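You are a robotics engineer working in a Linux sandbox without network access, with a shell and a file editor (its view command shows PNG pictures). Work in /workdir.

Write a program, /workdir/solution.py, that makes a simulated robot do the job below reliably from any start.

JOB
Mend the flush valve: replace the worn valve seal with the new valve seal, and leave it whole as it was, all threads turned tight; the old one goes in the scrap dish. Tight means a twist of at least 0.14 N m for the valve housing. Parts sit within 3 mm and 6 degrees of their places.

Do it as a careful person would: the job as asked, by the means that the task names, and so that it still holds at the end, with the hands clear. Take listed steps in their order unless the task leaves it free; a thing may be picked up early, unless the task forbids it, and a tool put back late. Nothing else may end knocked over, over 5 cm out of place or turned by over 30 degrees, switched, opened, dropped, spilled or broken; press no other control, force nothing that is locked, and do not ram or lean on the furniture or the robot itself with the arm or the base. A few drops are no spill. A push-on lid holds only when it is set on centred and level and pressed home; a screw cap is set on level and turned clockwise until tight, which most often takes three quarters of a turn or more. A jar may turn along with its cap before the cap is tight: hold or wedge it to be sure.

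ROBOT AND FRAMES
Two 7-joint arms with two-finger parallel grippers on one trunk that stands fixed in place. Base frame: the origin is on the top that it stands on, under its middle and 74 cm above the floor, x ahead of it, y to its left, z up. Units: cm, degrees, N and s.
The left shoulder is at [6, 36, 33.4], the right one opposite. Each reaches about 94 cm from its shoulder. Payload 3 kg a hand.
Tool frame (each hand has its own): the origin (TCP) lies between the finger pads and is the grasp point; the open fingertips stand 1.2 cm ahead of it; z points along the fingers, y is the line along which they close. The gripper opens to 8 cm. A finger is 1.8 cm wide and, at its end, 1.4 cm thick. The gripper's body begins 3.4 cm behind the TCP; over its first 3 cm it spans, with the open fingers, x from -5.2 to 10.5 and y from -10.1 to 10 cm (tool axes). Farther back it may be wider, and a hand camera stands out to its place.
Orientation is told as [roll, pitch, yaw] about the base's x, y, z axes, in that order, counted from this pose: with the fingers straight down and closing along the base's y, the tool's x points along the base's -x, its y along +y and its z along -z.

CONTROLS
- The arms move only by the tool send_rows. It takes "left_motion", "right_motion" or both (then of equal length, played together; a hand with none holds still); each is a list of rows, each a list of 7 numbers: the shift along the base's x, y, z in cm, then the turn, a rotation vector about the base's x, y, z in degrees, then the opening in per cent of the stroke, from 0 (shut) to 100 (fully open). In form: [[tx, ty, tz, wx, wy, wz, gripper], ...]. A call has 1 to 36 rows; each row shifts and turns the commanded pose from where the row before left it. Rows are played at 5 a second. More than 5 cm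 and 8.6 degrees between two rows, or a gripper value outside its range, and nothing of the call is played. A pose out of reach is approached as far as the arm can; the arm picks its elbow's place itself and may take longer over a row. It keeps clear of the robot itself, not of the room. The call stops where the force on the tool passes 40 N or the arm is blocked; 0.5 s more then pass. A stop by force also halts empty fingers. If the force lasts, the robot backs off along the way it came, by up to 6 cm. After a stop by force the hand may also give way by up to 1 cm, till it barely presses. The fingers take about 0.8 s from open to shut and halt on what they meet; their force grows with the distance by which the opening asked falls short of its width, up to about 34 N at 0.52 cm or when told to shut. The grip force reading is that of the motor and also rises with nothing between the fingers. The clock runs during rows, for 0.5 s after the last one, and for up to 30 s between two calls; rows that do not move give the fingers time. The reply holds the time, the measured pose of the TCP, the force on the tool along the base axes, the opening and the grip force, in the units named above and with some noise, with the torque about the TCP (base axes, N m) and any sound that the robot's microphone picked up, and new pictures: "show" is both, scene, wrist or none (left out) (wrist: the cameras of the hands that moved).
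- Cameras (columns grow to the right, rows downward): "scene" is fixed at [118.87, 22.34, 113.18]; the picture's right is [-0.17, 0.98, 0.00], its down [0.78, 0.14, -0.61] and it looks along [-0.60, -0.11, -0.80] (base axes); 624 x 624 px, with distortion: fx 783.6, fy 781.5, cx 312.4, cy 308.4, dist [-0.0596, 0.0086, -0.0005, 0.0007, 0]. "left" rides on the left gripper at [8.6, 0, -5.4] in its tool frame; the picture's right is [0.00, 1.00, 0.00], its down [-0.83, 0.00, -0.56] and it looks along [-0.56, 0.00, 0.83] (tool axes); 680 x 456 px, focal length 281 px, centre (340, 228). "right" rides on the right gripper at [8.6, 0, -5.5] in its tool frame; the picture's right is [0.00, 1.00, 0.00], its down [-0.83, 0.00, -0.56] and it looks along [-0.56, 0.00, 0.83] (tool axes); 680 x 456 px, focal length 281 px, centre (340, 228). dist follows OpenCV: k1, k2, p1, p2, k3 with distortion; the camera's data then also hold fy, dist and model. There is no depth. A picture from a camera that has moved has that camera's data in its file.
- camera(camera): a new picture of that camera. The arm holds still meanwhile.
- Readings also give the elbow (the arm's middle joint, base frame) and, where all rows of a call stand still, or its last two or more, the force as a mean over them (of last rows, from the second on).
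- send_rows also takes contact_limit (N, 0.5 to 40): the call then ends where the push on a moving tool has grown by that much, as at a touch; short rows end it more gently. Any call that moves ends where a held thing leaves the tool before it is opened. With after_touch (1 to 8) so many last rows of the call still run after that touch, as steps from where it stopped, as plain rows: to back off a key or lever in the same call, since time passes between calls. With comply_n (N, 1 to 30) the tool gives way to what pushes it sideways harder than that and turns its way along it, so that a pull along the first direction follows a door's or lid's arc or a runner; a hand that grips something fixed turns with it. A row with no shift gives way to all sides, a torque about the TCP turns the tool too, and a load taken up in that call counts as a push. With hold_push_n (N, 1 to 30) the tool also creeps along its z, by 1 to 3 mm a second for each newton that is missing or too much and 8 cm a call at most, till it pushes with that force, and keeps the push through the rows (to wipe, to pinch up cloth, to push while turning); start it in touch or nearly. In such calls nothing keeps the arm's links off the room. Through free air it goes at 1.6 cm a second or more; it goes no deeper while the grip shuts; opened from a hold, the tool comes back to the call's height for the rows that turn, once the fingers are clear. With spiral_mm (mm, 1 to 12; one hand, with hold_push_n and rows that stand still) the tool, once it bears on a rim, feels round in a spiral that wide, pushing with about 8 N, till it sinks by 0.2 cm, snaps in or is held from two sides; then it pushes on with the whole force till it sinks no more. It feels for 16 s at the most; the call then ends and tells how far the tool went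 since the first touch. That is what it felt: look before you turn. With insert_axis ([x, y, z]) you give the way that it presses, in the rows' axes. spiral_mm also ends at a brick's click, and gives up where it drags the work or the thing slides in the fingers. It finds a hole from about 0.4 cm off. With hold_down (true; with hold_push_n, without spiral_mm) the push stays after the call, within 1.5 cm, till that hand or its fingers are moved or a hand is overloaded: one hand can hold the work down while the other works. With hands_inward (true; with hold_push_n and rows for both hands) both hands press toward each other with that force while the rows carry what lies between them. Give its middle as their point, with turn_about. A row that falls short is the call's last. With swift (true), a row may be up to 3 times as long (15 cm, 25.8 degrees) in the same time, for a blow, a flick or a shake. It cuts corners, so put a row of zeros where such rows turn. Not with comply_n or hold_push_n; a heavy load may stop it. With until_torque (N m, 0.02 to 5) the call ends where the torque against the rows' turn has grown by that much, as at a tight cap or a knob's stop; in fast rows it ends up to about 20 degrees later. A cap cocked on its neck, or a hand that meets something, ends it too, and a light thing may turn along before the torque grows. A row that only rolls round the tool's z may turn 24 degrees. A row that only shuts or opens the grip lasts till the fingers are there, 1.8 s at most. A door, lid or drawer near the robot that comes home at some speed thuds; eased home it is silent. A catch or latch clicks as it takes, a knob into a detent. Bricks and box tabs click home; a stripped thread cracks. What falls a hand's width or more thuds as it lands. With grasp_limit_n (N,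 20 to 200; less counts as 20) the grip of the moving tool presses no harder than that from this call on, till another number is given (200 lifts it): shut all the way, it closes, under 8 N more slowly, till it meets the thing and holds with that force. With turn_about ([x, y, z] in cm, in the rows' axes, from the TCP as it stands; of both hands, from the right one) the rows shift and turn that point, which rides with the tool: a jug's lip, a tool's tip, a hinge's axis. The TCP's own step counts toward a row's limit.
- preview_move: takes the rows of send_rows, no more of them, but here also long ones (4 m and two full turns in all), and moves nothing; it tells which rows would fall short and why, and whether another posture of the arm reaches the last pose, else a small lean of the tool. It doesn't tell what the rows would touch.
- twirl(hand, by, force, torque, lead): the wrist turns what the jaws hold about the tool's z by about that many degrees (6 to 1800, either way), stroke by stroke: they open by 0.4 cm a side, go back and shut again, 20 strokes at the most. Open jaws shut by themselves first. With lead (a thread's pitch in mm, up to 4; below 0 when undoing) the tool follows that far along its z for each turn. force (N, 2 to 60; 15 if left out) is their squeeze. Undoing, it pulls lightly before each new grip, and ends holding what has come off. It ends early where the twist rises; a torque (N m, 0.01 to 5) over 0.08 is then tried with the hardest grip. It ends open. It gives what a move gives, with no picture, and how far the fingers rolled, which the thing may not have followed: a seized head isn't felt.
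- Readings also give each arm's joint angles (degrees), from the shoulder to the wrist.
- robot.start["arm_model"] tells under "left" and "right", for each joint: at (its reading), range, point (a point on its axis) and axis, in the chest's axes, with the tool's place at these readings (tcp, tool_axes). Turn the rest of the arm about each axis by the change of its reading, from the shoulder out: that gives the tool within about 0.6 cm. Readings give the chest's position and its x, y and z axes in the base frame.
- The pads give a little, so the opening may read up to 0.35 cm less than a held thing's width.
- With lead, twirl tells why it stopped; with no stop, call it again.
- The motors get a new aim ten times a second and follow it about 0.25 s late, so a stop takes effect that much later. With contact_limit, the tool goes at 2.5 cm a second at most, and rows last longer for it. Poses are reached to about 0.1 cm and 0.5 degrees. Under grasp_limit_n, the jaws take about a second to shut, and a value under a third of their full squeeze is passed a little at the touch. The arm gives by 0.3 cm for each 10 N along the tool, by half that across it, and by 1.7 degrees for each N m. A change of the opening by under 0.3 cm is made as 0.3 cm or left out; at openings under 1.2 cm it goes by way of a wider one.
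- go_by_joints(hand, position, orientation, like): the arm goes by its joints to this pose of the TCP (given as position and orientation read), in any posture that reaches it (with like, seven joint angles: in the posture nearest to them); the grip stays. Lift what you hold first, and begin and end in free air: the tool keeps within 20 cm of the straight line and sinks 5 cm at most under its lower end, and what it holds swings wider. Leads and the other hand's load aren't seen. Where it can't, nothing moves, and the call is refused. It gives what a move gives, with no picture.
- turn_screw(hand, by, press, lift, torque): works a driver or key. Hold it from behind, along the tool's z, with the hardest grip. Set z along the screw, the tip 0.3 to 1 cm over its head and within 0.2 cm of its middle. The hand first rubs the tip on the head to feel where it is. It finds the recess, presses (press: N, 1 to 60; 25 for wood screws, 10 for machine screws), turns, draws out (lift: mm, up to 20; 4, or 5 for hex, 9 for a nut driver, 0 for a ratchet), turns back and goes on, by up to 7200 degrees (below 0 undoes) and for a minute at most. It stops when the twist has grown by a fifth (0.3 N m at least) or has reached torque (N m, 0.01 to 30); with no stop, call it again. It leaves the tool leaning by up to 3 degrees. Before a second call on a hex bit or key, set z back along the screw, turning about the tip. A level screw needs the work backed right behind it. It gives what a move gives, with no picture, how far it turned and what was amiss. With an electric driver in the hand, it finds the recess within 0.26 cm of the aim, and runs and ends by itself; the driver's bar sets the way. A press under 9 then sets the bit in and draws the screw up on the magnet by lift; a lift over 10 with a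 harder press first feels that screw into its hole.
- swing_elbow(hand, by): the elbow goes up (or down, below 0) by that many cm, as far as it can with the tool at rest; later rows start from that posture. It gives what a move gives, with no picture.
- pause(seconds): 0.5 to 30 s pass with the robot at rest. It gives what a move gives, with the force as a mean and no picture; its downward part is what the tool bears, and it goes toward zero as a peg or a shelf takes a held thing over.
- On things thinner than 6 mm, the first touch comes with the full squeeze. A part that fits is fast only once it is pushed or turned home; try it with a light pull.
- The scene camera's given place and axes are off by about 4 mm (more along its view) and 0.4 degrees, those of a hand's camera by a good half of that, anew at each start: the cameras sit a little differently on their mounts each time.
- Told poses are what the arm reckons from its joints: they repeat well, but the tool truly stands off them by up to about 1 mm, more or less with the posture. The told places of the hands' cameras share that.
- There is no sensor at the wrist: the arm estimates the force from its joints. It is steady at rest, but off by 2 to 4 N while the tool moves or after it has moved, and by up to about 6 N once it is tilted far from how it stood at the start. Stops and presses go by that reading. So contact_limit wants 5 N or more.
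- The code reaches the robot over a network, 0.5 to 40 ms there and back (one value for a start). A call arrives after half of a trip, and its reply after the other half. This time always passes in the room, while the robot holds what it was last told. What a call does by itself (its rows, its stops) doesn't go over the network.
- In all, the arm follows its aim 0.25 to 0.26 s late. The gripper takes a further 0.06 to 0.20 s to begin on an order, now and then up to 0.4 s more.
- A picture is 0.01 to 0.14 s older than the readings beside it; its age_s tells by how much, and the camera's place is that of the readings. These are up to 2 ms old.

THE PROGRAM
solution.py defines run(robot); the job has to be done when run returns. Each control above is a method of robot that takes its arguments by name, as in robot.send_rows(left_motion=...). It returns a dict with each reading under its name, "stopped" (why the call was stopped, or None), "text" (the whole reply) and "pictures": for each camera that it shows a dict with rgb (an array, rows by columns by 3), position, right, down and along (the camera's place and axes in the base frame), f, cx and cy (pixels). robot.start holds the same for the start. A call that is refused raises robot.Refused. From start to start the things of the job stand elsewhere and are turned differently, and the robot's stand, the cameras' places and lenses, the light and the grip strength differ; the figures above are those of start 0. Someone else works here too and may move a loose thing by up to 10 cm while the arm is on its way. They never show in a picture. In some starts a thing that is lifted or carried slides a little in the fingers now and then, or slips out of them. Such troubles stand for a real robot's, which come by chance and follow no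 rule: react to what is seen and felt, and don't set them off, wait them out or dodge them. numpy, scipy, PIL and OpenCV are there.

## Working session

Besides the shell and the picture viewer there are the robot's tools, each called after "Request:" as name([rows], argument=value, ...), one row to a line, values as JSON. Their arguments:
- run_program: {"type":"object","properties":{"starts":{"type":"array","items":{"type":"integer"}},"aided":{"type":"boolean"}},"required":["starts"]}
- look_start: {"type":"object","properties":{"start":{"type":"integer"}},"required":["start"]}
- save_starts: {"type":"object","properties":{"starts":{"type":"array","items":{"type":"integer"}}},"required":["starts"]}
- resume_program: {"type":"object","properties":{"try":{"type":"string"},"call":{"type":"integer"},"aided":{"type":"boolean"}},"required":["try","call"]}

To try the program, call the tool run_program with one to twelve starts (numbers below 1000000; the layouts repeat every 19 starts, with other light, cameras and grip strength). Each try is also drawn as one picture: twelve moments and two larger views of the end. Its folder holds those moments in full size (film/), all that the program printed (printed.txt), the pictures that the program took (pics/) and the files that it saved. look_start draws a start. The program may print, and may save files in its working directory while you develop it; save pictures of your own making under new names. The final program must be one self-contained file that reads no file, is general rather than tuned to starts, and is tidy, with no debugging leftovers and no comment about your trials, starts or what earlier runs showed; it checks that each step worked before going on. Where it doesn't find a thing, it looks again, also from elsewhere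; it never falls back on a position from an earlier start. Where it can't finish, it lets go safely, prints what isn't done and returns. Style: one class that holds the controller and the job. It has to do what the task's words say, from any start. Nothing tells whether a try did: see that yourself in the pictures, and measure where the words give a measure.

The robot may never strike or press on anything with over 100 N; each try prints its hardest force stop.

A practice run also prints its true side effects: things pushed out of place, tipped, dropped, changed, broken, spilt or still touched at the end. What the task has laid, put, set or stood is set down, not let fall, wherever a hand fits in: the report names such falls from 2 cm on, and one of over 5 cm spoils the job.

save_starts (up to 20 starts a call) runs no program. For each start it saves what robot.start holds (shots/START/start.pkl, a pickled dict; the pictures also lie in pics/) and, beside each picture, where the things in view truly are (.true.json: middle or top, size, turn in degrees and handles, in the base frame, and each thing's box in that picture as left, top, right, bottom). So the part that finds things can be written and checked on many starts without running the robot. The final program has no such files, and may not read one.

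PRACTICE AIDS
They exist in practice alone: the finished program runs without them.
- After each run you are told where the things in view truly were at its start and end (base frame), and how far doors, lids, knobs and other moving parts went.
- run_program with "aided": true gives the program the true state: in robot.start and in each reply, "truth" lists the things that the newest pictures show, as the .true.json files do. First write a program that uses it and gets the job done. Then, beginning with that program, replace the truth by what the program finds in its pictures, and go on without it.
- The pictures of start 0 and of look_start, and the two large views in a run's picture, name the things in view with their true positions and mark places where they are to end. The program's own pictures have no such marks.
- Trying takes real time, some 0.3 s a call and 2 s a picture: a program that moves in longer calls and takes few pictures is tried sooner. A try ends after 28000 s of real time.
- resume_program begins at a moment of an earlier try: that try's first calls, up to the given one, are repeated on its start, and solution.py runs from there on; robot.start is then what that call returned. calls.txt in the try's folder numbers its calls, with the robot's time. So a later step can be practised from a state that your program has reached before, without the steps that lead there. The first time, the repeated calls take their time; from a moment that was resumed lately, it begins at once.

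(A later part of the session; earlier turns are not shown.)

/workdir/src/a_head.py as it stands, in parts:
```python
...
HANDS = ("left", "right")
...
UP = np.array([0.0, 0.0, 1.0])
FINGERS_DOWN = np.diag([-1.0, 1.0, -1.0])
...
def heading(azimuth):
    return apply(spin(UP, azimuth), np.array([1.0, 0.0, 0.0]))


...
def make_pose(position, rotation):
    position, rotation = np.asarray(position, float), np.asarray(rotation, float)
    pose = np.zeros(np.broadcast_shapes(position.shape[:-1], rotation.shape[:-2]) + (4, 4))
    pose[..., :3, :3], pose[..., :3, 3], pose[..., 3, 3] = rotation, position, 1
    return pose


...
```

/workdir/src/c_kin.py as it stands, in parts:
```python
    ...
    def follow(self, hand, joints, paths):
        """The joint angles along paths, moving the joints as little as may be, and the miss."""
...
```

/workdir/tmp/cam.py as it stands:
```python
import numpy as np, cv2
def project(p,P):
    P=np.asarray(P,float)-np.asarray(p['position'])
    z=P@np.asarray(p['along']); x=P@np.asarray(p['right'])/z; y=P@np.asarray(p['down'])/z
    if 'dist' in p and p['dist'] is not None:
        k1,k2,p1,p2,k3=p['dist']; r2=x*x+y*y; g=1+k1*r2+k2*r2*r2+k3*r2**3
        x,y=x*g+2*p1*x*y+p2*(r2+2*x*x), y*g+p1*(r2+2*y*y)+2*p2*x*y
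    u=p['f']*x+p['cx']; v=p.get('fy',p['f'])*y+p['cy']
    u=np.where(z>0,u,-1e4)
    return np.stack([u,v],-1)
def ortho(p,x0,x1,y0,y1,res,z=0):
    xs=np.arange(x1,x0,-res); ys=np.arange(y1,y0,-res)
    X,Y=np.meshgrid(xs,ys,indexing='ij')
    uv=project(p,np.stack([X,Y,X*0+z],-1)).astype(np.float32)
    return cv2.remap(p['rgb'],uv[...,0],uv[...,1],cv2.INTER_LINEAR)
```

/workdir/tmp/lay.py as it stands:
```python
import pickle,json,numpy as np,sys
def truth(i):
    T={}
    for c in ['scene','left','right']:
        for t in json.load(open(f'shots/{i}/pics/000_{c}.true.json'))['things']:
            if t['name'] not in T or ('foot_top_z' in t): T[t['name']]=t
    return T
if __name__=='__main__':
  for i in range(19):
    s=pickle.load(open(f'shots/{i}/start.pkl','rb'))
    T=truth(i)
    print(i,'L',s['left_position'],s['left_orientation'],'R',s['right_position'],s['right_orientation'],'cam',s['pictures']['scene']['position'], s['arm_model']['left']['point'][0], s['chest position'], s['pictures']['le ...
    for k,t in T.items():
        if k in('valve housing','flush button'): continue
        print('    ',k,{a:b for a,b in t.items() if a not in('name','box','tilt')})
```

```bash
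cd /workdir; mkdir -p surv; for d in runs/02[012]_start*; do n=${d##*start}; ln -sfn ../$d surv/$n; done; ls surv; cat > tmp/col.py <<'E'
import pickle,cv2,numpy as np,sys
sys.path[:0]=['tmp']
from cam import project
from lay import truth
np.set_printoptions(precision=2,suppress=True,linewidth=200)
for i in range(19):
    out=[]
    for n in ['right0','right1','left0','left1','scene']:
        p=pickle.load(open(f'surv/{i}/{n}.pkl','rb'))
        im=p['rgb'].astype(float)+4
        a=np.log(im[...,0]/im[...,1]); b=np.log(im[...,1]/im[...,2])
        m=(b>0.15)&(a>0.05)&(b<.7)&(a<.45)
        out.append(f"{np.median(a[m]):.2f},{np.median(b[m]):.2f},{np.median(im[...,1][m]):.0f}")
    print(i,' | '.join(out))
E
python tmp/col.py
```

```text
0
1
10
11
12
13
14
15
16
17
18
2
3
4
5
6
7
8
9
0 0.18,0.31,138 | 0.17,0.31,141 | 0.17,0.32,173 | 0.17,0.32,171 | 0.16,0.33,164
1 0.17,0.32,168 | 0.17,0.32,178 | 0.19,0.32,161 | 0.19,0.31,157 | 0.17,0.30,174
2 0.18,0.35,133 | 0.19,0.37,131 | 0.20,0.35,167 | 0.20,0.35,181 | 0.13,0.22,154
3 0.17,0.31,159 | 0.17,0.32,165 | 0.20,0.32,161 | 0.20,0.32,162 | 0.13,0.31,179
4 0.20,0.30,190 | 0.20,0.30,199 | 0.17,0.29,146 | 0.17,0.28,134 | 0.17,0.26,170
5 0.19,0.33,160 | 0.19,0.33,168 | 0.21,0.33,178 | 0.22,0.34,185 | 0.23,0.35,170
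6 0.16,0.31,173 | 0.16,0.31,169 | 0.19,0.31,151 | 0.19,0.30,162 | 0.18,0.28,159
7 0.23,0.36,149 | 0.22,0.35,165 | 0.23,0.35,141 | 0.23,0.36,153 | 0.23,0.34,133
8 0.15,0.27,172 | 0.16,0.28,170 | 0.12,0.25,152 | 0.12,0.25,149 | 0.15,0.27,169
9 0.17,0.31,163 | 0.17,0.31,166 | 0.19,0.32,175 | 0.19,0.32,188 | 0.16,0.30,176
10 0.16,0.31,166 | 0.16,0.31,157 | 0.17,0.31,163 | 0.16,0.31,155 | 0.13,0.31,173
11 0.14,0.27,138 | 0.14,0.27,139 | 0.15,0.28,186 | 0.16,0.28,175 | 0.16,0.26,196
12 0.10,0.22,154 | 0.10,0.22,162 | 0.16,0.36,171 | 0.16,0.36,171 | 0.09,0.22,158
13 0.17,0.32,173 | 0.17,0.32,182 | 0.14,0.34,181 | 0.14,0.34,198 | 0.17,0.31,183
14 0.20,0.35,159 | 0.18,0.32,167 | 0.16,0.33,166 | 0.16,0.32,183 | 0.16,0.30,145
15 0.15,0.28,174 | 0.15,0.29,166 | 0.14,0.29,174 | 0.14,0.28,171 | 0.12,0.21,162
16 0.13,0.29,153 | 0.13,0.29,156 | 0.13,0.27,171 | 0.13,0.27,169 | 0.14,0.27,149
17 0.20,0.31,163 | 0.20,0.32,169 | 0.21,0.32,162 | 0.21,0.32,165 | 0.20,0.33,175
18 0.15,0.32,162 | 0.11,0.23,165 | 0.20,0.37,151 | 0.20,0.34,169 | 0.17,0.34,180
```

```bash
cd /workdir; cat > tmp/col2.py <<'E'
import pickle,cv2,numpy as np,sys
rows=[]
for i,n in [(12,'right1'),(18,'right1'),(7,'left1'),(8,'left0'),(2,'scene')]:
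    p=pickle.load(open(f'surv/{i}/{n}.pkl','rb'))
    im=cv2.GaussianBlur(p['rgb'].astype(np.float32),(0,0),1)+4
    a=np.log(im[...,0]/im[...,1]); b=np.log(im[...,1]/im[...,2])
    H,_,_=np.histogram2d(b.ravel(),a.ravel(),bins=228,range=[[-.3,.84],[-.3,.84]])
    H=(np.log1p(H)/np.log1p(H.max())*255).astype(np.uint8)
    H=cv2.applyColorMap(cv2.resize(H,(456,456),interpolation=cv2.INTER_NEAREST),cv2.COLORMAP_JET)
    for v in np.arange(-.2,.8,.1):
        k=int((v+.3)*400); H[k,:8]=255;H[:8,k]=255
    H[120,::4]=255;H[::4,120]=255
    rows.append(np.vstack([cv2.resize(p['rgb'][:,:,::-1],(456,306)),H]))
cv2.imwrite('tmp/m.png',np.hstack(rows))
E
python tmp/col2.py
```

```text
(no output)
```

View /workdir/tmp/m.png

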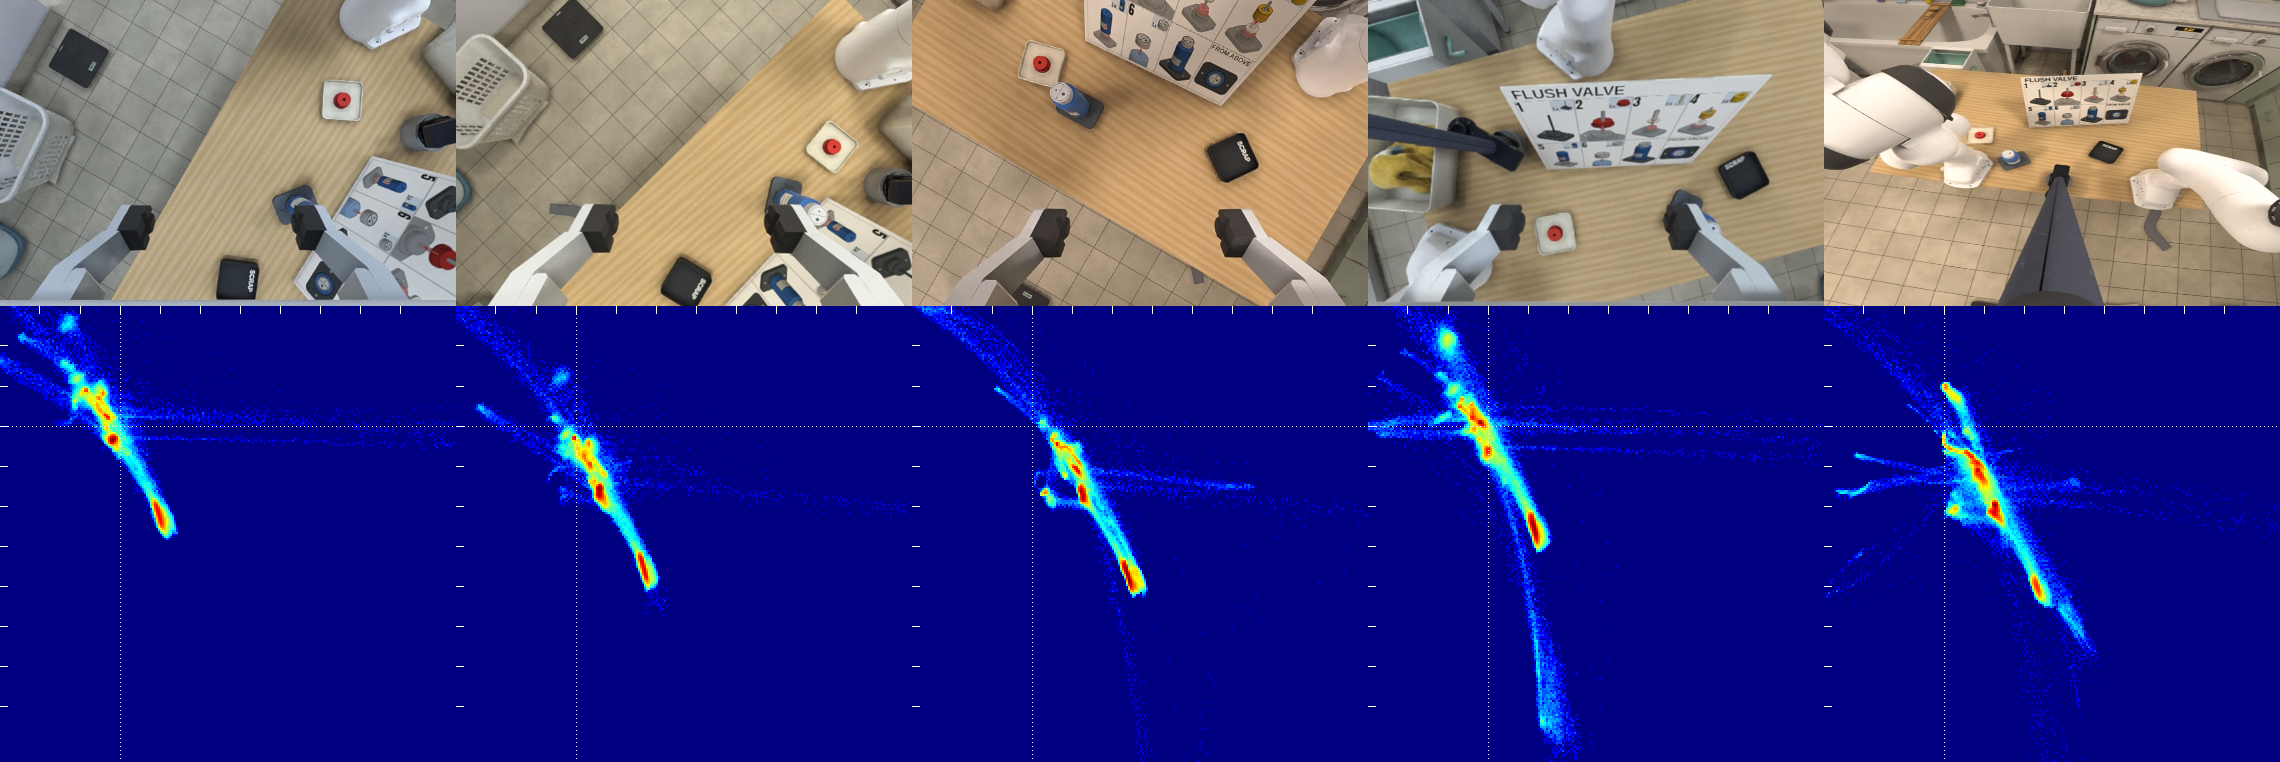

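```bash
cd /workdir; cat > tmp/pad.py <<'E'
import pickle,cv2,numpy as np,sys
rows=[]
for i,h in [(8,'left'),(12,'right'),(15,'left')]:
    ims=[pickle.load(open(f'surv/{i}/{h}{k}.pkl','rb'))['rgb'] for k in range(3)]+[pickle.load(open(f'shots/{i}/start.pkl','rb'))['pictures'][h]['rgb']]
    im=np.max(ims,0)[:,:,::-1]
    c=np.hstack([im[295:405,140:250],im[295:405,430:540]])
    c=(255*(c/255)**.6).astype(np.uint8)
    rows.append(cv2.resize(c,None,fx=5,fy=5,interpolation=cv2.INTER_CUBIC))
cv2.imwrite('tmp/m.png',np.vstack(rows))
E
python tmp/pad.py
```

```text
(no output)
```

View /workdir/tmp/m.png

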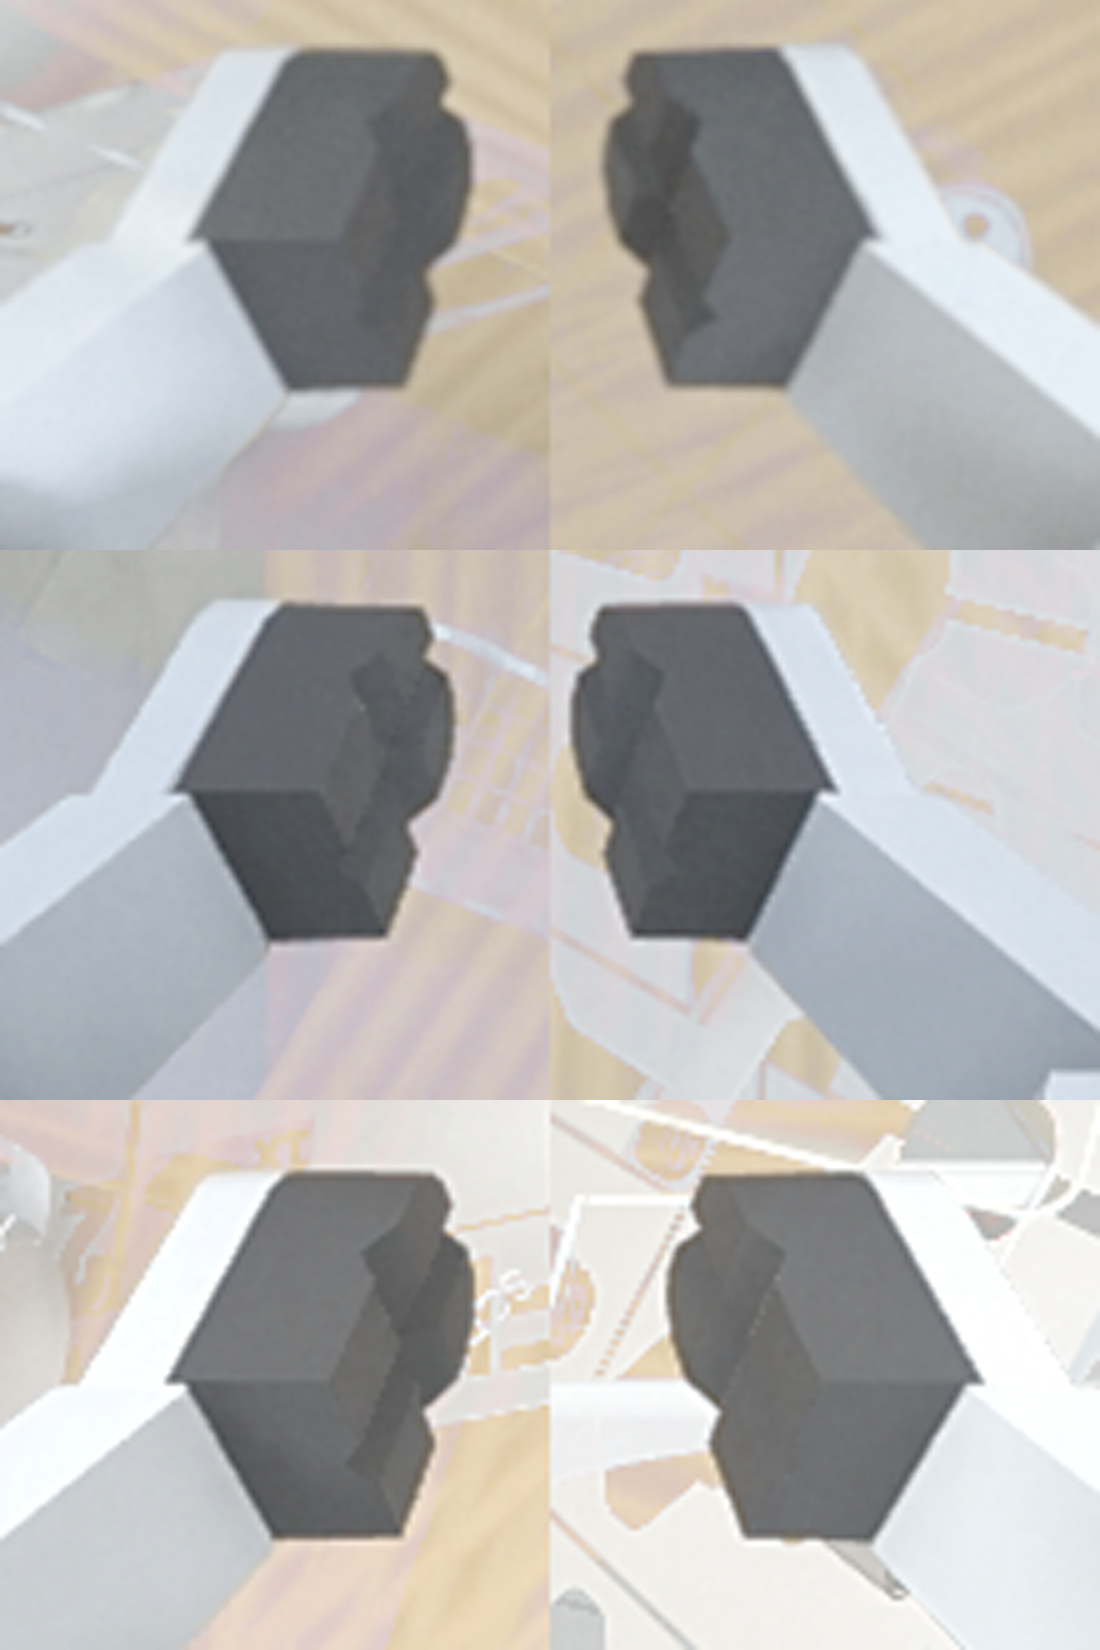

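```bash
cd /workdir; cat > src/a_view.py <<'E'


def project(view, points):
    """Pixel columns and rows of points; those behind the camera fall far outside."""
    local = (points - view["camera"][:3, 3]) @ view["camera"][:3, :3]
    depth = local[..., 2:]
    pixels = view["f"] * local[..., :2] / np.maximum(depth, 0.5) + view["centre"]
    return np.where(depth > 0.5, pixels, -1e4)


def lookup(image, pixels, outside=0.0):
    flat = pixels.reshape(-1, 2).T[::-1]
    return ndimage.map_coordinates(image, flat, order=1, cval=outside).reshape(pixels.shape[:-1])


def tints(rgb):
    """Log red/green, green/blue and brightness, counted from those of the table's wood."""
    logs = np.log(cv2.GaussianBlur(rgb.astype(np.float32), (0, 0), 0.7) + 6)
    tint = logs @ np.array([[1, 0, 0.5], [-1, 1, 0.3], [0, -1, 0.2]], np.float32)
    sample = tint[::2, ::2].reshape(-1, 3)
    counts, reds, yellows = np.histogram2d(sample[:, 0], sample[:, 1], 40, [(0, 0.4), (0.1, 0.5)])
    counts = ndimage.gaussian_filter(counts, 1.5) * np.exp(15 * yellows[:-1])
    red, yellow = np.unravel_index(counts.argmax(), counts.shape)
    wood = np.abs(sample[:, :2] - (reds[red], yellows[yellow])).max(1) < 0.05
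    return tint - np.median(sample[wood] if wood.any() else sample, axis=0)
E
cat > tmp/v0.py <<'E'
import pickle,glob,sys
sys.path[:0]=['tmp']
from lay import truth
exec(open('src/a_head.py').read()+open('src/a_view.py').read())
np.set_printoptions(precision=2,suppress=True,linewidth=200)
def load(f):
    p=pickle.load(open(f,'rb'))
    R=np.array([p['right'],p['down'],p['along']]).T
    return dict(camera=make_pose(p['position'],R),f=p['f'],centre=np.array([p['cx'],p['cy']]),rgb=p['rgb'],tint=tints(p['rgb']),p=p)
def tpos(T,n): 
    t=T[n]; return np.array((t.get('centre') or t.get('top'))[:2]+[0.])
E
cat > tmp/col3.py <<'E'
exec(open('tmp/v0.py').read())
S={}
for i in range(19):
    T=truth(i); V=tpos(T,'valve base'); yaw=T['valve base']['yaw']; Sx=tpos(T,'new valve seal'); D=tpos(T,'scrap dish')
    for h in HANDS:
      for k in range(3):
        v=load(f'surv/{i}/{h}{k}.pkl')
        def add(n,P):
            uv=project(v,np.array(P))
            for u,w in uv:
                if 5<u<675 and 5<w<300: S.setdefault(n,[]).append(v['tint'][int(round(w)),int(round(u))])
        c=v['camera'][:3,3]-V; c[2]=0; d=np.linalg.norm(c); c/=d
        if d<45:
            if d>15: add('blue',[V+2.85*c+UP*z for z in(3.5,9,10,11)])
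            add('button',[V+UP*14.3+heading(yaw+a)*1.2 for a in(45,135,225,315)])
            add('plate',[V+1.2*UP+heading(yaw)*a+heading(yaw+90)*b for a in(-4.5,4.5) for b in(-2.8,2.8) if (heading(yaw)*a+heading(yaw+90)*b)@c>0])
        if np.linalg.norm((v['camera'][:3,3]-Sx)[:2])<35:
            add('red',[Sx+1.8*UP+heading(a)*1.3 for a in range(0,360,90)]); add('tray',[Sx+.4*UP+heading(a)*4 for a in range(0,360,90)])
        if np.linalg.norm((v['camera'][:3,3]-D)[:2])<35: add('dish',[D+.4*UP+heading(a)*1.5 for a in range(0,360,90)])
for n,s in S.items():
    s=np.array(s); print(n,len(s)); print(np.percentile(s,[5,15,50,85,95],axis=0).T)
E
python tmp/col3.py; python - <<'E'
import glob,pickle
for f in sorted(glob.glob('/workdir/runs/0[01]*/*.pkl')):
    print(f[14:],end=' ')
E
```

```text
blue 109
[[-0.61 -0.57 -0.49 -0.4  -0.36]
 [-0.72 -0.7  -0.66 -0.62 -0.57]
 [-0.99 -0.87 -0.76 -0.65 -0.56]]
plate 107
[[-0.24 -0.23 -0.22 -0.21 -0.2 ]
 [-0.38 -0.38 -0.37 -0.36 -0.36]
 [-0.88 -0.77 -0.65 -0.56 -0.53]]
red 150
[[ 0.75  0.86  0.92  0.96  0.98]
 [-0.19 -0.18 -0.16 -0.15 -0.14]
 [-0.54 -0.47 -0.37 -0.33 -0.32]]
tray 151
[[-0.19 -0.14 -0.12 -0.11 -0.11]
 [-0.22 -0.21 -0.2  -0.19 -0.19]
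 [ 0.1   0.15  0.24  0.28  0.29]]
dish 120
[[-0.2  -0.2  -0.19 -0.18 -0.17]
 [-0.35 -0.34 -0.33 -0.32 -0.32]
 [-1.18 -1.12 -1.07 -1.03 -1.01]]
button 135
[[-0.2  -0.18 -0.17 -0.17 -0.16]
 [-0.33 -0.33 -0.31 -0.3  -0.3 ]
 [ 0.14  0.17  0.28  0.31  0.33]]
002_start0/a0.pkl 002_start0/a1.pkl 002_start0/a2.pkl 002_start0/a3.pkl 002_start0/a4.pkl 002_start0/h0.pkl 002_start0/h0s.pkl 002_start0/h1.pkl 002_start0/h2.pkl 002_start0/h3.pkl 003_start0/b0.pkl 003_start0/b1.pkl 003_start0/b2.pkl 003_start0/b3.pkl 003_start0/b4.pkl 003_start0/b5.pkl 004_start16/c0.pkl 004_start16/c1.pkl 004_start16/c2.pkl 004_start16/c3.pkl 004_start16/c4.pkl 004_start16/c5.pkl 004_start16/c6.pkl 005_start16/d0.pkl 005_start16/d1.pkl 005_start16/d20.pkl 005_start16/d21.pkl 005_start16/d22.pkl 005_start16/d23.pkl 006_start16/e0.pkl 006_start16/e1.pkl 006_start16/e2.pkl 006_start16/e3.pkl 006_start16/e4.pkl 006_start16/f0.pkl 006_start16/f1.pkl 006_start16/f2.pkl 006_start16/f3.pkl 006_start16/f4.pkl 006_start16/g0.pkl 006_start16/g1.pkl 007_start16/f0.pkl 007_start16/f1.pkl 007_start16/g0.pkl 007_start16/g1.pkl 008_start16/i0.pkl 008_start16/i1.pkl 008_start16/i10.pkl 008_start16/i11.pkl 008_start16/i12.pkl 008_start16/i2.pkl 008_start16/i3.pkl 008_start16/i4.pkl 008_start16/i5.pkl 008_start16/i6.pkl 008_start16/i7.pkl 008_start16/i8.pkl 008_start16/i9.pkl 009_start16/j0.pkl 009_start16/j1.pkl 009_start16/j2.pkl 009_start16/j3.pkl 009_start16/j4.pkl 009_start16/j5.pkl 009_start16/j6.pkl 009_start16/j7.pkl 009_start16/j8.pkl 009_start16/j9.pkl 010_start16/j1.pkl 010_start16/j2.pkl 010_start16/j5.pkl 011_start16/k0.pkl 011_start16/k1.pkl 011_start16/k10.pkl 011_start16/k2.pkl 011_start16/k3.pkl 011_start16/k4.pkl 011_start16/k5.pkl 011_start16/k6.pkl 011_start16/k7.pkl 011_start16/k8.pkl 011_start16/k9.pkl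 012_start16/l0.pkl 012_start16/l_0.pkl 012_start16/l_0b.pkl 012_start16/l_15.pkl 012_start16/l_15b.pkl 012_start16/l_25.pkl 012_start16/l_25b.pkl 012_start16/l_35.pkl 012_start16/l_35b.pkl 012_start16/l_50.pkl 012_start16/l_50b.pkl 013_start16/m0.pkl 013_start16/m1_11.pkl 013_start16/m1_15.pkl 013_start16/m1_3.pkl 013_start16/m1_7.pkl 013_start16/m2.pkl 013_start16/m3.pkl 014_start16/n0.pkl 014_start16/n1.pkl 014_start16/n2.pkl 014_start16/n3.pkl 014_start16/n4.pkl 014_start16/n_10.pkl 014_start16/n_20.pkl 014_start16/n_20b.pkl 014_start16/n_30.pkl 014_start16/n_30b.pkl 014_start16/n_40.pkl 014_start16/n_40b.pkl 014_start16/n_50.pkl 014_start16/n_50b.pkl 015_start16/o0.pkl 015_start16/o1.pkl 015_start16/o2.pkl 015_start16/o3.pkl 015_start16/o4.pkl 015_start16/o_40.pkl 016_start16/p0.pkl 016_start16/p1.pkl 016_start16/p2.pkl 016_start16/p3.pkl 016_start16/p4.pkl 016_start16/p5.pkl 016_start16/p6.pkl 016_start16/p7.pkl 016_start16/p8.pkl 017_start16/q0.pkl 017_start16/q1.pkl 017_start16/q2.pkl 017_start16/q3.pkl 017_start16/q4.pkl 017_start16/q5.pkl 017_start16/q6.pkl 017_start16/q_0.pkl 017_start16/q_10.pkl 017_start16/q_10b.pkl 017_start16/q_20.pkl 017_start16/q_20b.pkl 017_start16/q_30.pkl 017_start16/q_30b.pkl 017_start16/q_40.pkl 017_start16/q_40b.pkl 017_start16/q_50.pkl 017_start16/q_50b.pkl 018_start16/r0.pkl 018_start16/r_.pkl 018_start16/r_b.pkl 019_start16/s0.pkl 019_start16/s10.pkl 019_start16/s20.pkl 019_start16/s30.pkl 
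```

```bash
cd /workdir; python - <<'E'
import pickle,cv2,numpy as np
fs=['004_start16/c1','006_start16/e0','008_start16/i0','008_start16/i3','008_start16/i8','011_start16/k2','011_start16/k5','011_start16/k7','014_start16/n0','014_start16/n2','015_start16/o0','015_start16/o2']
ims=[]
for f in fs:
    p=pickle.load(open(f'runs/{f}.pkl','rb')); im=p['rgb'][:,:,::-1].copy()
    im=cv2.resize(im,(680,456))
    cv2.putText(im,f[-3:]+' %.1f'%p['position'][2],(5,20),0,.7,(0,0,255),2); ims.append(im)
cv2.imwrite('tmp/m.png',np.vstack([np.hstack(ims[k:k+3]) for k in range(0,12,3)]))
E
```

```text
(no output)
```

View /workdir/tmp/m.png

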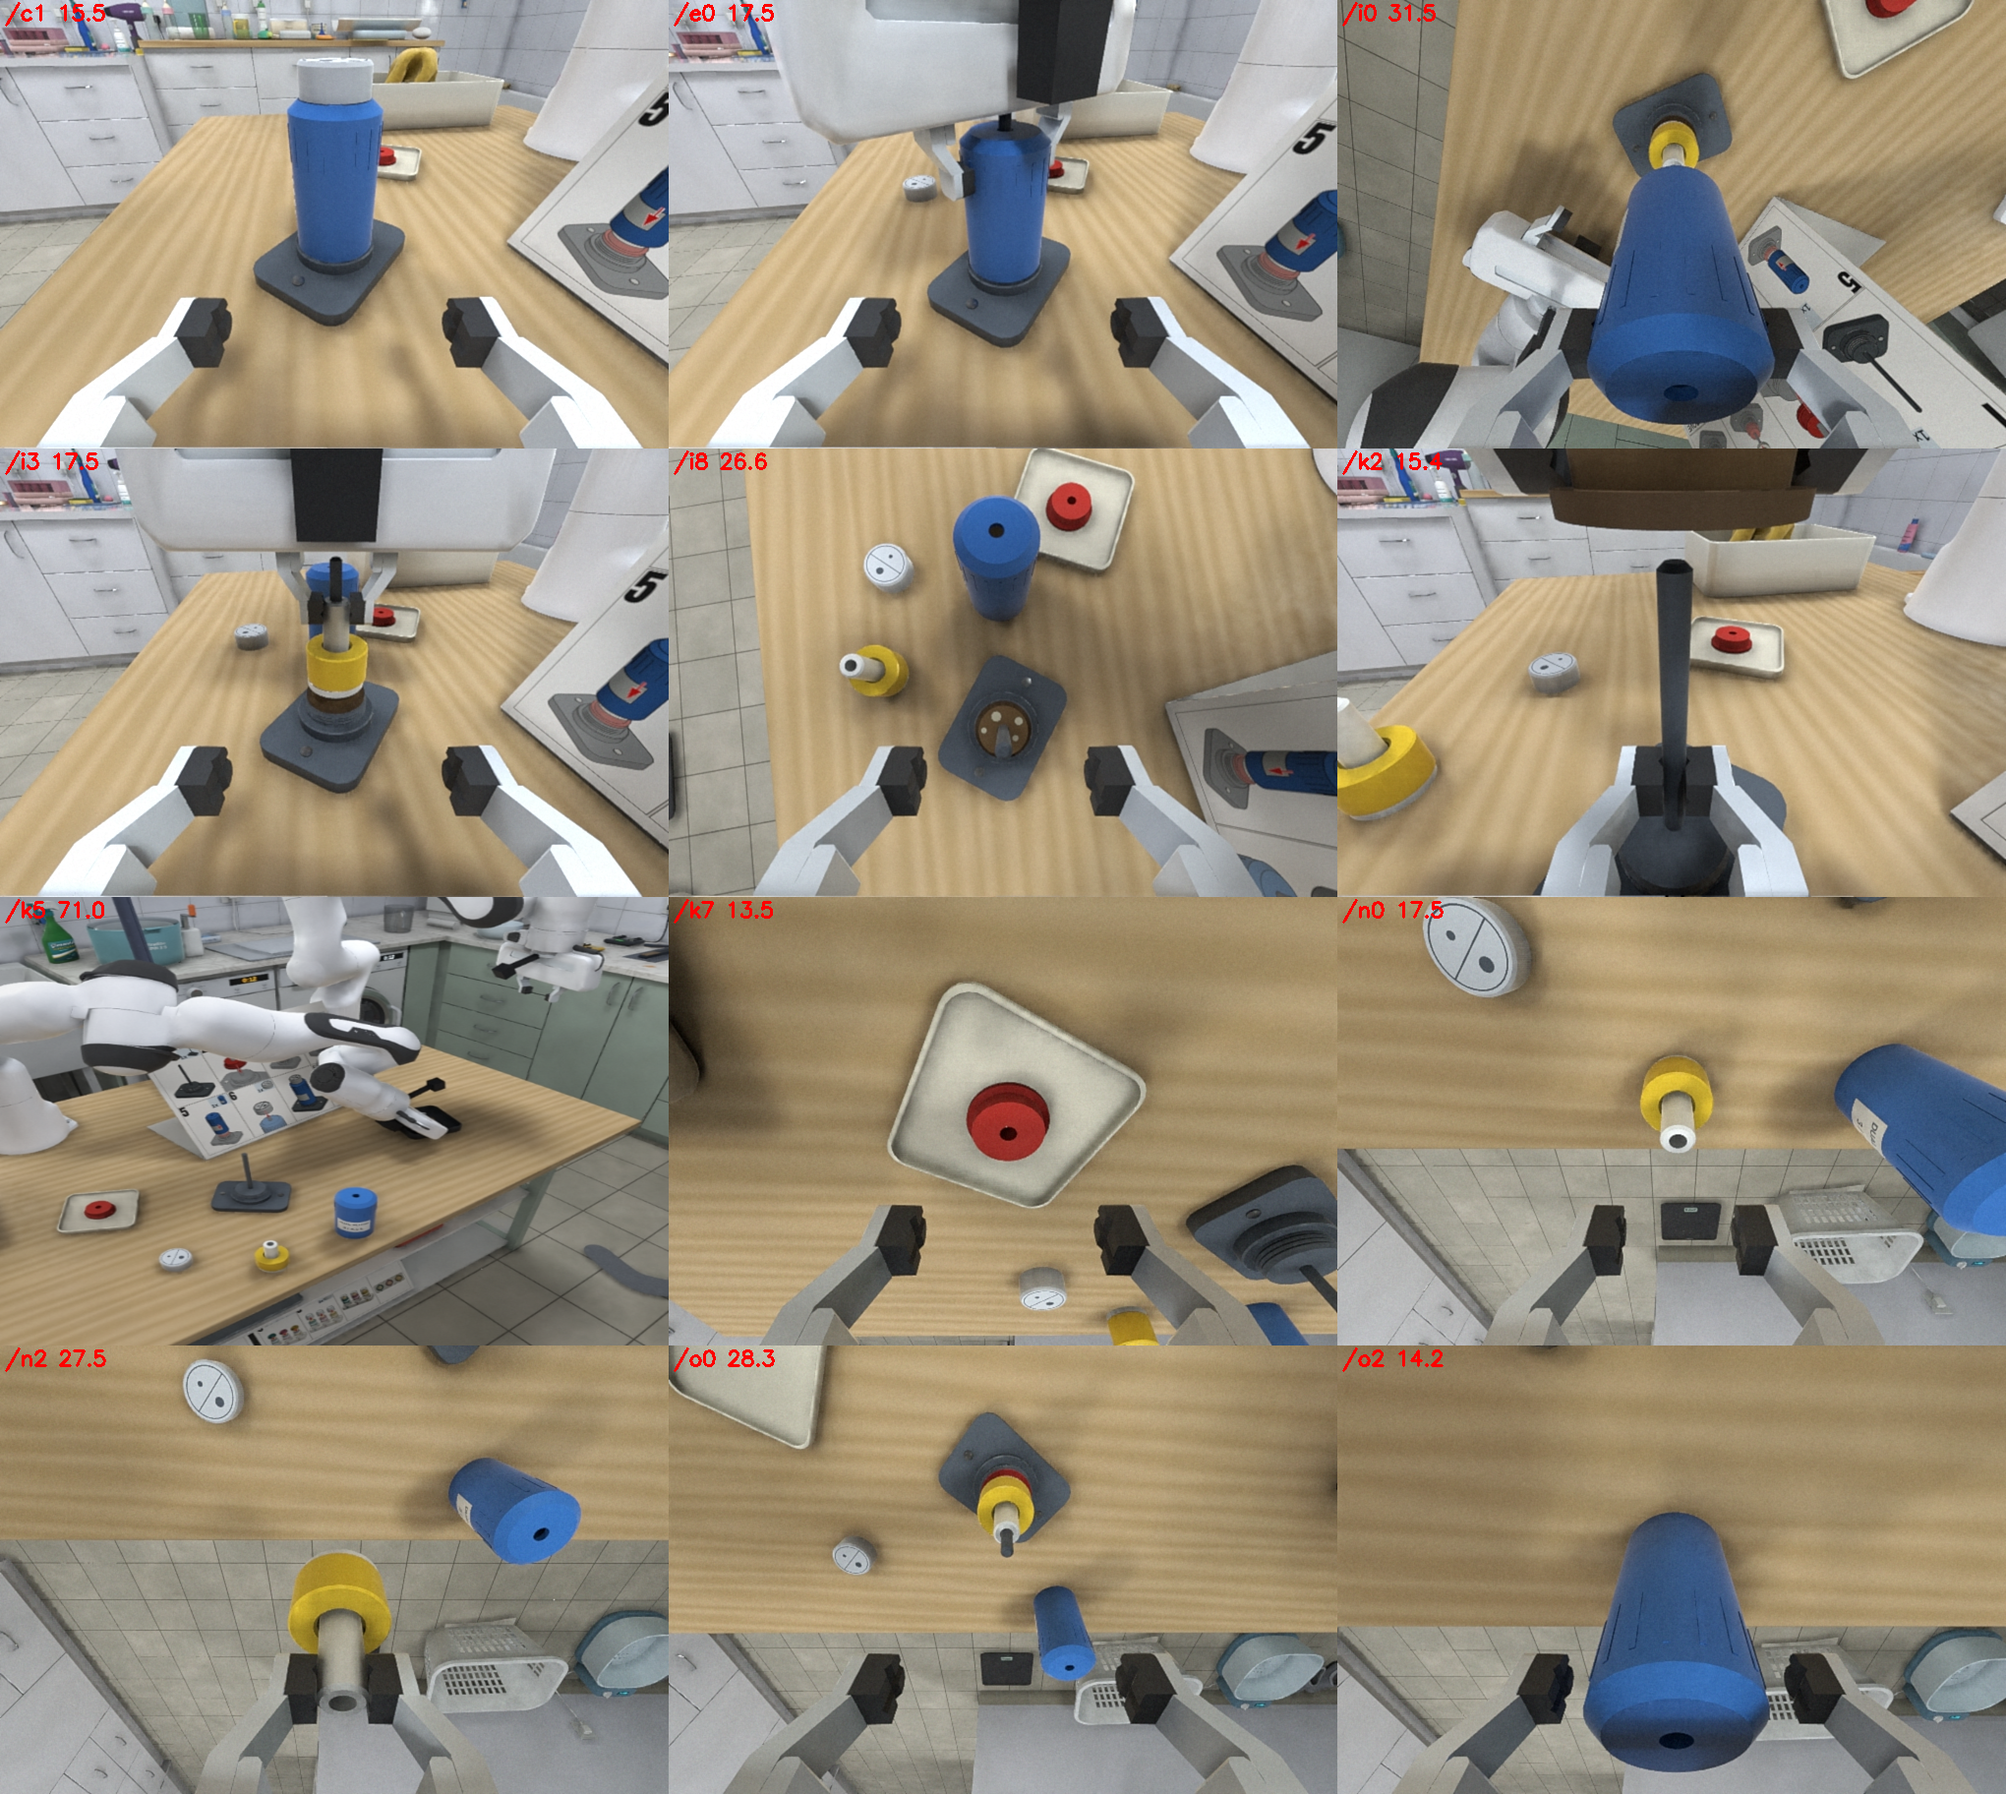

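```bash
cd /workdir; cat >> src/a_view.py <<'E'


def likeness(view, colour):
    """How like the colour each pixel is, from 0 to 1."""
    if colour not in view:
        middle, spread = np.array(COLOURS[colour], np.float32)
        view[colour] = 1 / (1 + (((view["tint"] - middle) / spread) ** 2).sum(2) ** 2)
    return view[colour]


def placed(pose, points):
    return points @ pose[:3, :3].T + pose[:3, 3]


def body(*rings, stretch=(0.0, 0.0)):
    """The corners of a round body from its rings (radius, height), stretched to a rounded box."""
    around = heading(np.arange(5.0, 360.0, 10.0))
    return np.concatenate([radius * around + np.sign(around) * (*stretch, 0) + z * UP for radius, z in rings])


def finger_solids(width):
    """The pads and the fingers in the tool frame."""
    pad = np.array(list(itertools.product((-0.9, 0.9), (width / 2, width / 2 + 1.1), (-0.6, 1.2))))
    back = np.array(list(itertools.product((-1, 1), (width / 2 + 1.1, width / 2 + 1.5), (-0.6, 1.2))))
    link = np.array(list(itertools.product((-1.2, 1.2), (width / 2 + 1.6, width / 2 + 3.0), (-2.0, -3.4))))
    return [corners * (1, side, 1) for side in (1, -1) for corners in (pad, np.vstack([back, link]))]


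def cover(mask, view, points):
    pixels = project(view, points)
    if pixels.min() > -1e4:
        cv2.fillConvexPoly(mask, cv2.convexHull(np.round(pixels).astype(np.int32)), 1)


def outlines(view, solids, pose):
    """For each coloured solid: the points of its outline that are in sight, and their ways out.

    Solids come top first, so that each may hide those that follow.
    """
    hidden = view["hidden"].copy()
    for colour, corners in solids:
        pixels = project(view, placed(pose, corners))
        if colour and pixels.min() > -1e4:
            order = cv2.convexHull(pixels.astype(np.float32), returnPoints=False)[:, 0]
            order = np.append(order, order[0])
            sides = np.diff(pixels[order], axis=0)
            lengths = np.linalg.norm(sides, axis=1) + 1e-9
            along = np.append(0, np.cumsum(lengths))
            side, part = np.divmod(np.interp((np.arange(OUTLINE_POINTS) + 0.5) / OUTLINE_POINTS,
                                             along / along[-1], np.arange(len(along))), 1)
            side, part = side.astype(int), part[:, None]
            points = (1 - part) * corners[order[side]] + part * corners[order[side + 1]]
            normals = sides[side, ::-1] * (1, -1) / lengths[side, None]
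            spots = project(view, placed(pose, points))[:, None] + normals[:, None] * [[-3], [0], [3]]
            seen = lookup(hidden, spots, 1).max(1) == 0
            yield colour, points[seen], normals[seen]
        cover(hidden, view, placed(pose, corners))


def small_motion(change):
    """A shift and a turn; a unit of turn moves what is 5 cm from the axis by 1 cm."""
    return make_pose(change[..., :3], Rotation.from_rotvec(change[..., 3:] / 5).as_matrix())


def fit(views, solids, pose, freedoms, reach=1.5):
    """Draw a model onto its outline in the pictures, moving it only in the ways given."""
    nudges = small_motion(0.01 * np.asarray(freedoms, float))
    steps = np.linspace(-2, 2, 21)
    middles = (steps[1:] + steps[:-1]) / 2
    for span in np.append(np.geomspace(reach, 0.1, 7), [0.1] * 3):
        system, pull = np.eye(len(nudges)) * 0.3, np.zeros(len(nudges))
        for view in views:
            scale = view["f"] / np.linalg.norm(pose[:3, 3] - view["camera"][:3, 3])
            radius = max(span * scale, 1.6)
            for colour, points, normals in outlines(view, solids, pose):
                pixels = project(view, placed(pose, points))
                across = pixels[:, None] + radius * steps[:, None] * normals[:, None]
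                drops = np.maximum(-np.diff(lookup(likeness(view, colour), across, np.nan)), 0)
                drops = np.nan_to_num(drops) * np.exp(-middles ** 2 / 2)
                weights = drops.sum(1)
                offsets = radius * (drops @ middles) / (weights + 1e-6)
                rates = np.array([((project(view, placed(pose @ nudge, points)) - pixels) * normals).sum(1)
                                  for nudge in nudges]) / 0.01
                system += (rates * weights ** 2 / radius ** 2) @ rates.T
                pull += (rates * weights ** 2 / radius ** 2) @ offsets
        pose = pose @ small_motion(np.linalg.solve(system, pull) @ freedoms)
    return pose


def match(view, solids, pose):
    """How clearly the outline of each colour shows where the model has it, from 0 to 1."""
    contrasts = {colour: [] for colour, _ in solids if colour}
    for colour, points, normals in outlines(view, solids, pose):
        pixels, image = project(view, placed(pose, points)), likeness(view, colour)
        contrasts[colour].extend(lookup(image, pixels - 3 * normals) - lookup(image, pixels + 3 * normals))
    return {colour: np.sum(values) / max(len(values), OUTLINE_POINTS / 3) for colour, values in contrasts.items()}
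E
cat > src/a_xmodels.py <<'E'


# Colours as tints: their middle and how far they spread.
COLOURS = {"wood": ((0.0, 0.0, -0.2), (0.07, 0.09, 1.5)),
           "blue": ((-0.55, -0.66, -0.8), (0.33, 0.3, 1.5)),
           "red": ((0.95, -0.16, -0.5), (0.52, 0.35, 1.5)),
           "yellow": ((0.05, 0.85, -0.1), (0.3, 0.5, 1.5)),
           "brown": ((0.2, 0.1, -1.0), (0.22, 0.28, 0.6)),
           "pale": ((-0.18, -0.33, 0.0), (0.16, 0.18, 0.9)),
           "slate": ((-0.22, -0.37, -0.9), (0.17, 0.2, 0.8)),
           "black": ((-0.19, -0.33, -1.3), (0.17, 0.2, 0.7))}
OUTLINE_POINTS = 90
# The things as convex solids, top first, each with its foot at the origin.
SOLIDS = {"button": [("pale", body((2.1, 0), (2.1, 1.75), (1.95, 1.9)))],
          "housing": [("blue", body((2.8, 0), (2.8, 9.4), (2.2, 10.2)))],
          "plunger": [(None, body((0.9, 3.1), (0.9, 6.4))), ("yellow", body((2.2, 0.5), (2.2, 3.1))),
                      (None, body((2.05, 0), (2.05, 0.5)))],
          "seal": [("red", body((2.2, 0), (2.2, 0.6), (2.05, 1.4)))],
          "worn seal": [("brown", body((2.2, 0), (2.2, 0.6), (2.05, 1.4)))],
          "base": [(None, body((3.1, 1.2), (3.1, 2.2), (2.5, 3.4))),
                   ("slate", body((1.8, 0), (1.8, 1.2), stretch=(4.0, 2.4)))],
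          "dish": [("black", body((1.5, 0), (1.5, 2.2), stretch=(4.0, 4.0)))]}
SEATS = {"button": 12.4, "housing": 2.2, "plunger": 4.8, "seal": 3.4, "worn seal": 3.4, "base": 0.0}
ON_TABLE = np.eye(6)[[0, 1, 5]]
E
cat > tmp/v0.py <<'E'
import pickle,glob,sys,time
sys.path[:0]=['tmp']
from lay import truth
exec(''.join(open(f).read() for f in sorted(glob.glob('src/a_*.py'))))
np.set_printoptions(precision=2,suppress=True,linewidth=200)
def toolpose(st,h):
    return make_pose(st[h+'_position'],Rotation.from_euler('xyz',st[h+'_orientation'],degrees=True).as_matrix()@FINGERS_DOWN)
def load(f,mount=None):
    p=pickle.load(open(f,'rb'))
    R=np.array([p['right'],p['down'],p['along']]).T
    v=dict(camera=make_pose(p['position'],R),f=p['f'],centre=np.array([p['cx'],p['cy']]),rgb=p['rgb'],tint=tints(p['rgb']),p=p)
    st=p['state']; h=min(HANDS,key=lambda h:np.linalg.norm(np.array(st[h+'_position'])-p['position']))
    v['hand']=h; v['tool']=toolpose(st,h); v['width']=st[h+'_gripper_width']
    if mount is not None: v['camera']=v['tool']@mount[h]@np.linalg.inv(v['tool'])@v['camera']
    v['hidden']=np.zeros(p['rgb'].shape[:2],np.uint8)
    for c in finger_solids(v['width']): cover(v['hidden'],v,placed(v['tool'],c))
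    v['hidden']=cv2.dilate(v['hidden'],np.ones((5,5),np.uint8))
    return v
def tpos(T,n): 
    t=T[n]; return np.array((t.get('centre') or t.get('top'))[:2]+[0.])
def draw(v,solids,pose,im=None,z=1):
    if im is None: im=cv2.resize(v['rgb'][:,:,::-1],None,fx=z,fy=z,interpolation=cv2.INTER_CUBIC)
    for c,P,N in outlines(v,solids,pose):
        for u in project(v,placed(pose,P)): cv2.circle(im,tuple(np.round((u+.5)*z-.5).astype(int)),1,(0,255,0),-1)
    return im
E
cat > tmp/pad2.py <<'E'
exec(open('tmp/v0.py').read())
print(pickle.load(open('surv/0/left0.pkl','rb')).keys())
ims=[]
for i,h in [(8,'left'),(12,'right')]:
    v=load(f'surv/{i}/{h}1.pkl'); print(np.linalg.inv(v['tool'])@v['camera'],v['centre'],v['width'])
    im=v['rgb'][:,:,::-1].copy(); e=cv2.Canny(v['hidden']*255,50,100)>0; im[e]=(0,255,0); ims.append(cv2.resize(im[250:],None,fx=2,fy=2))
v=load('runs/011_start16/k2.pkl'); im=v['rgb'][:,:,::-1].copy(); e=cv2.Canny(v['hidden']*255,50,100)>0; im[e]=(0,255,0); ims.append(cv2.resize(im[250:],None,fx=2,fy=2))
cv2.imwrite('tmp/m.png',np.vstack(ims))
E
python tmp/pad2.py
```

```text
dict_keys(['position', 'right', 'down', 'along', 'f', 'cx', 'cy', 'age_s', 'rgb', 'state', 'truth'])
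[[-0.   -0.83 -0.56  8.56]
 [ 1.   -0.    0.    0.07]
 [-0.   -0.56  0.83 -5.37]
 [ 0.    0.    0.    1.  ]] [340. 228.] 8.0
[[ 0.   -0.83 -0.56  8.56]
 [ 1.    0.    0.    0.04]
 [-0.   -0.56  0.83 -5.48]
 [ 0.    0.    0.    1.  ]] [340. 228.] 7.99
```

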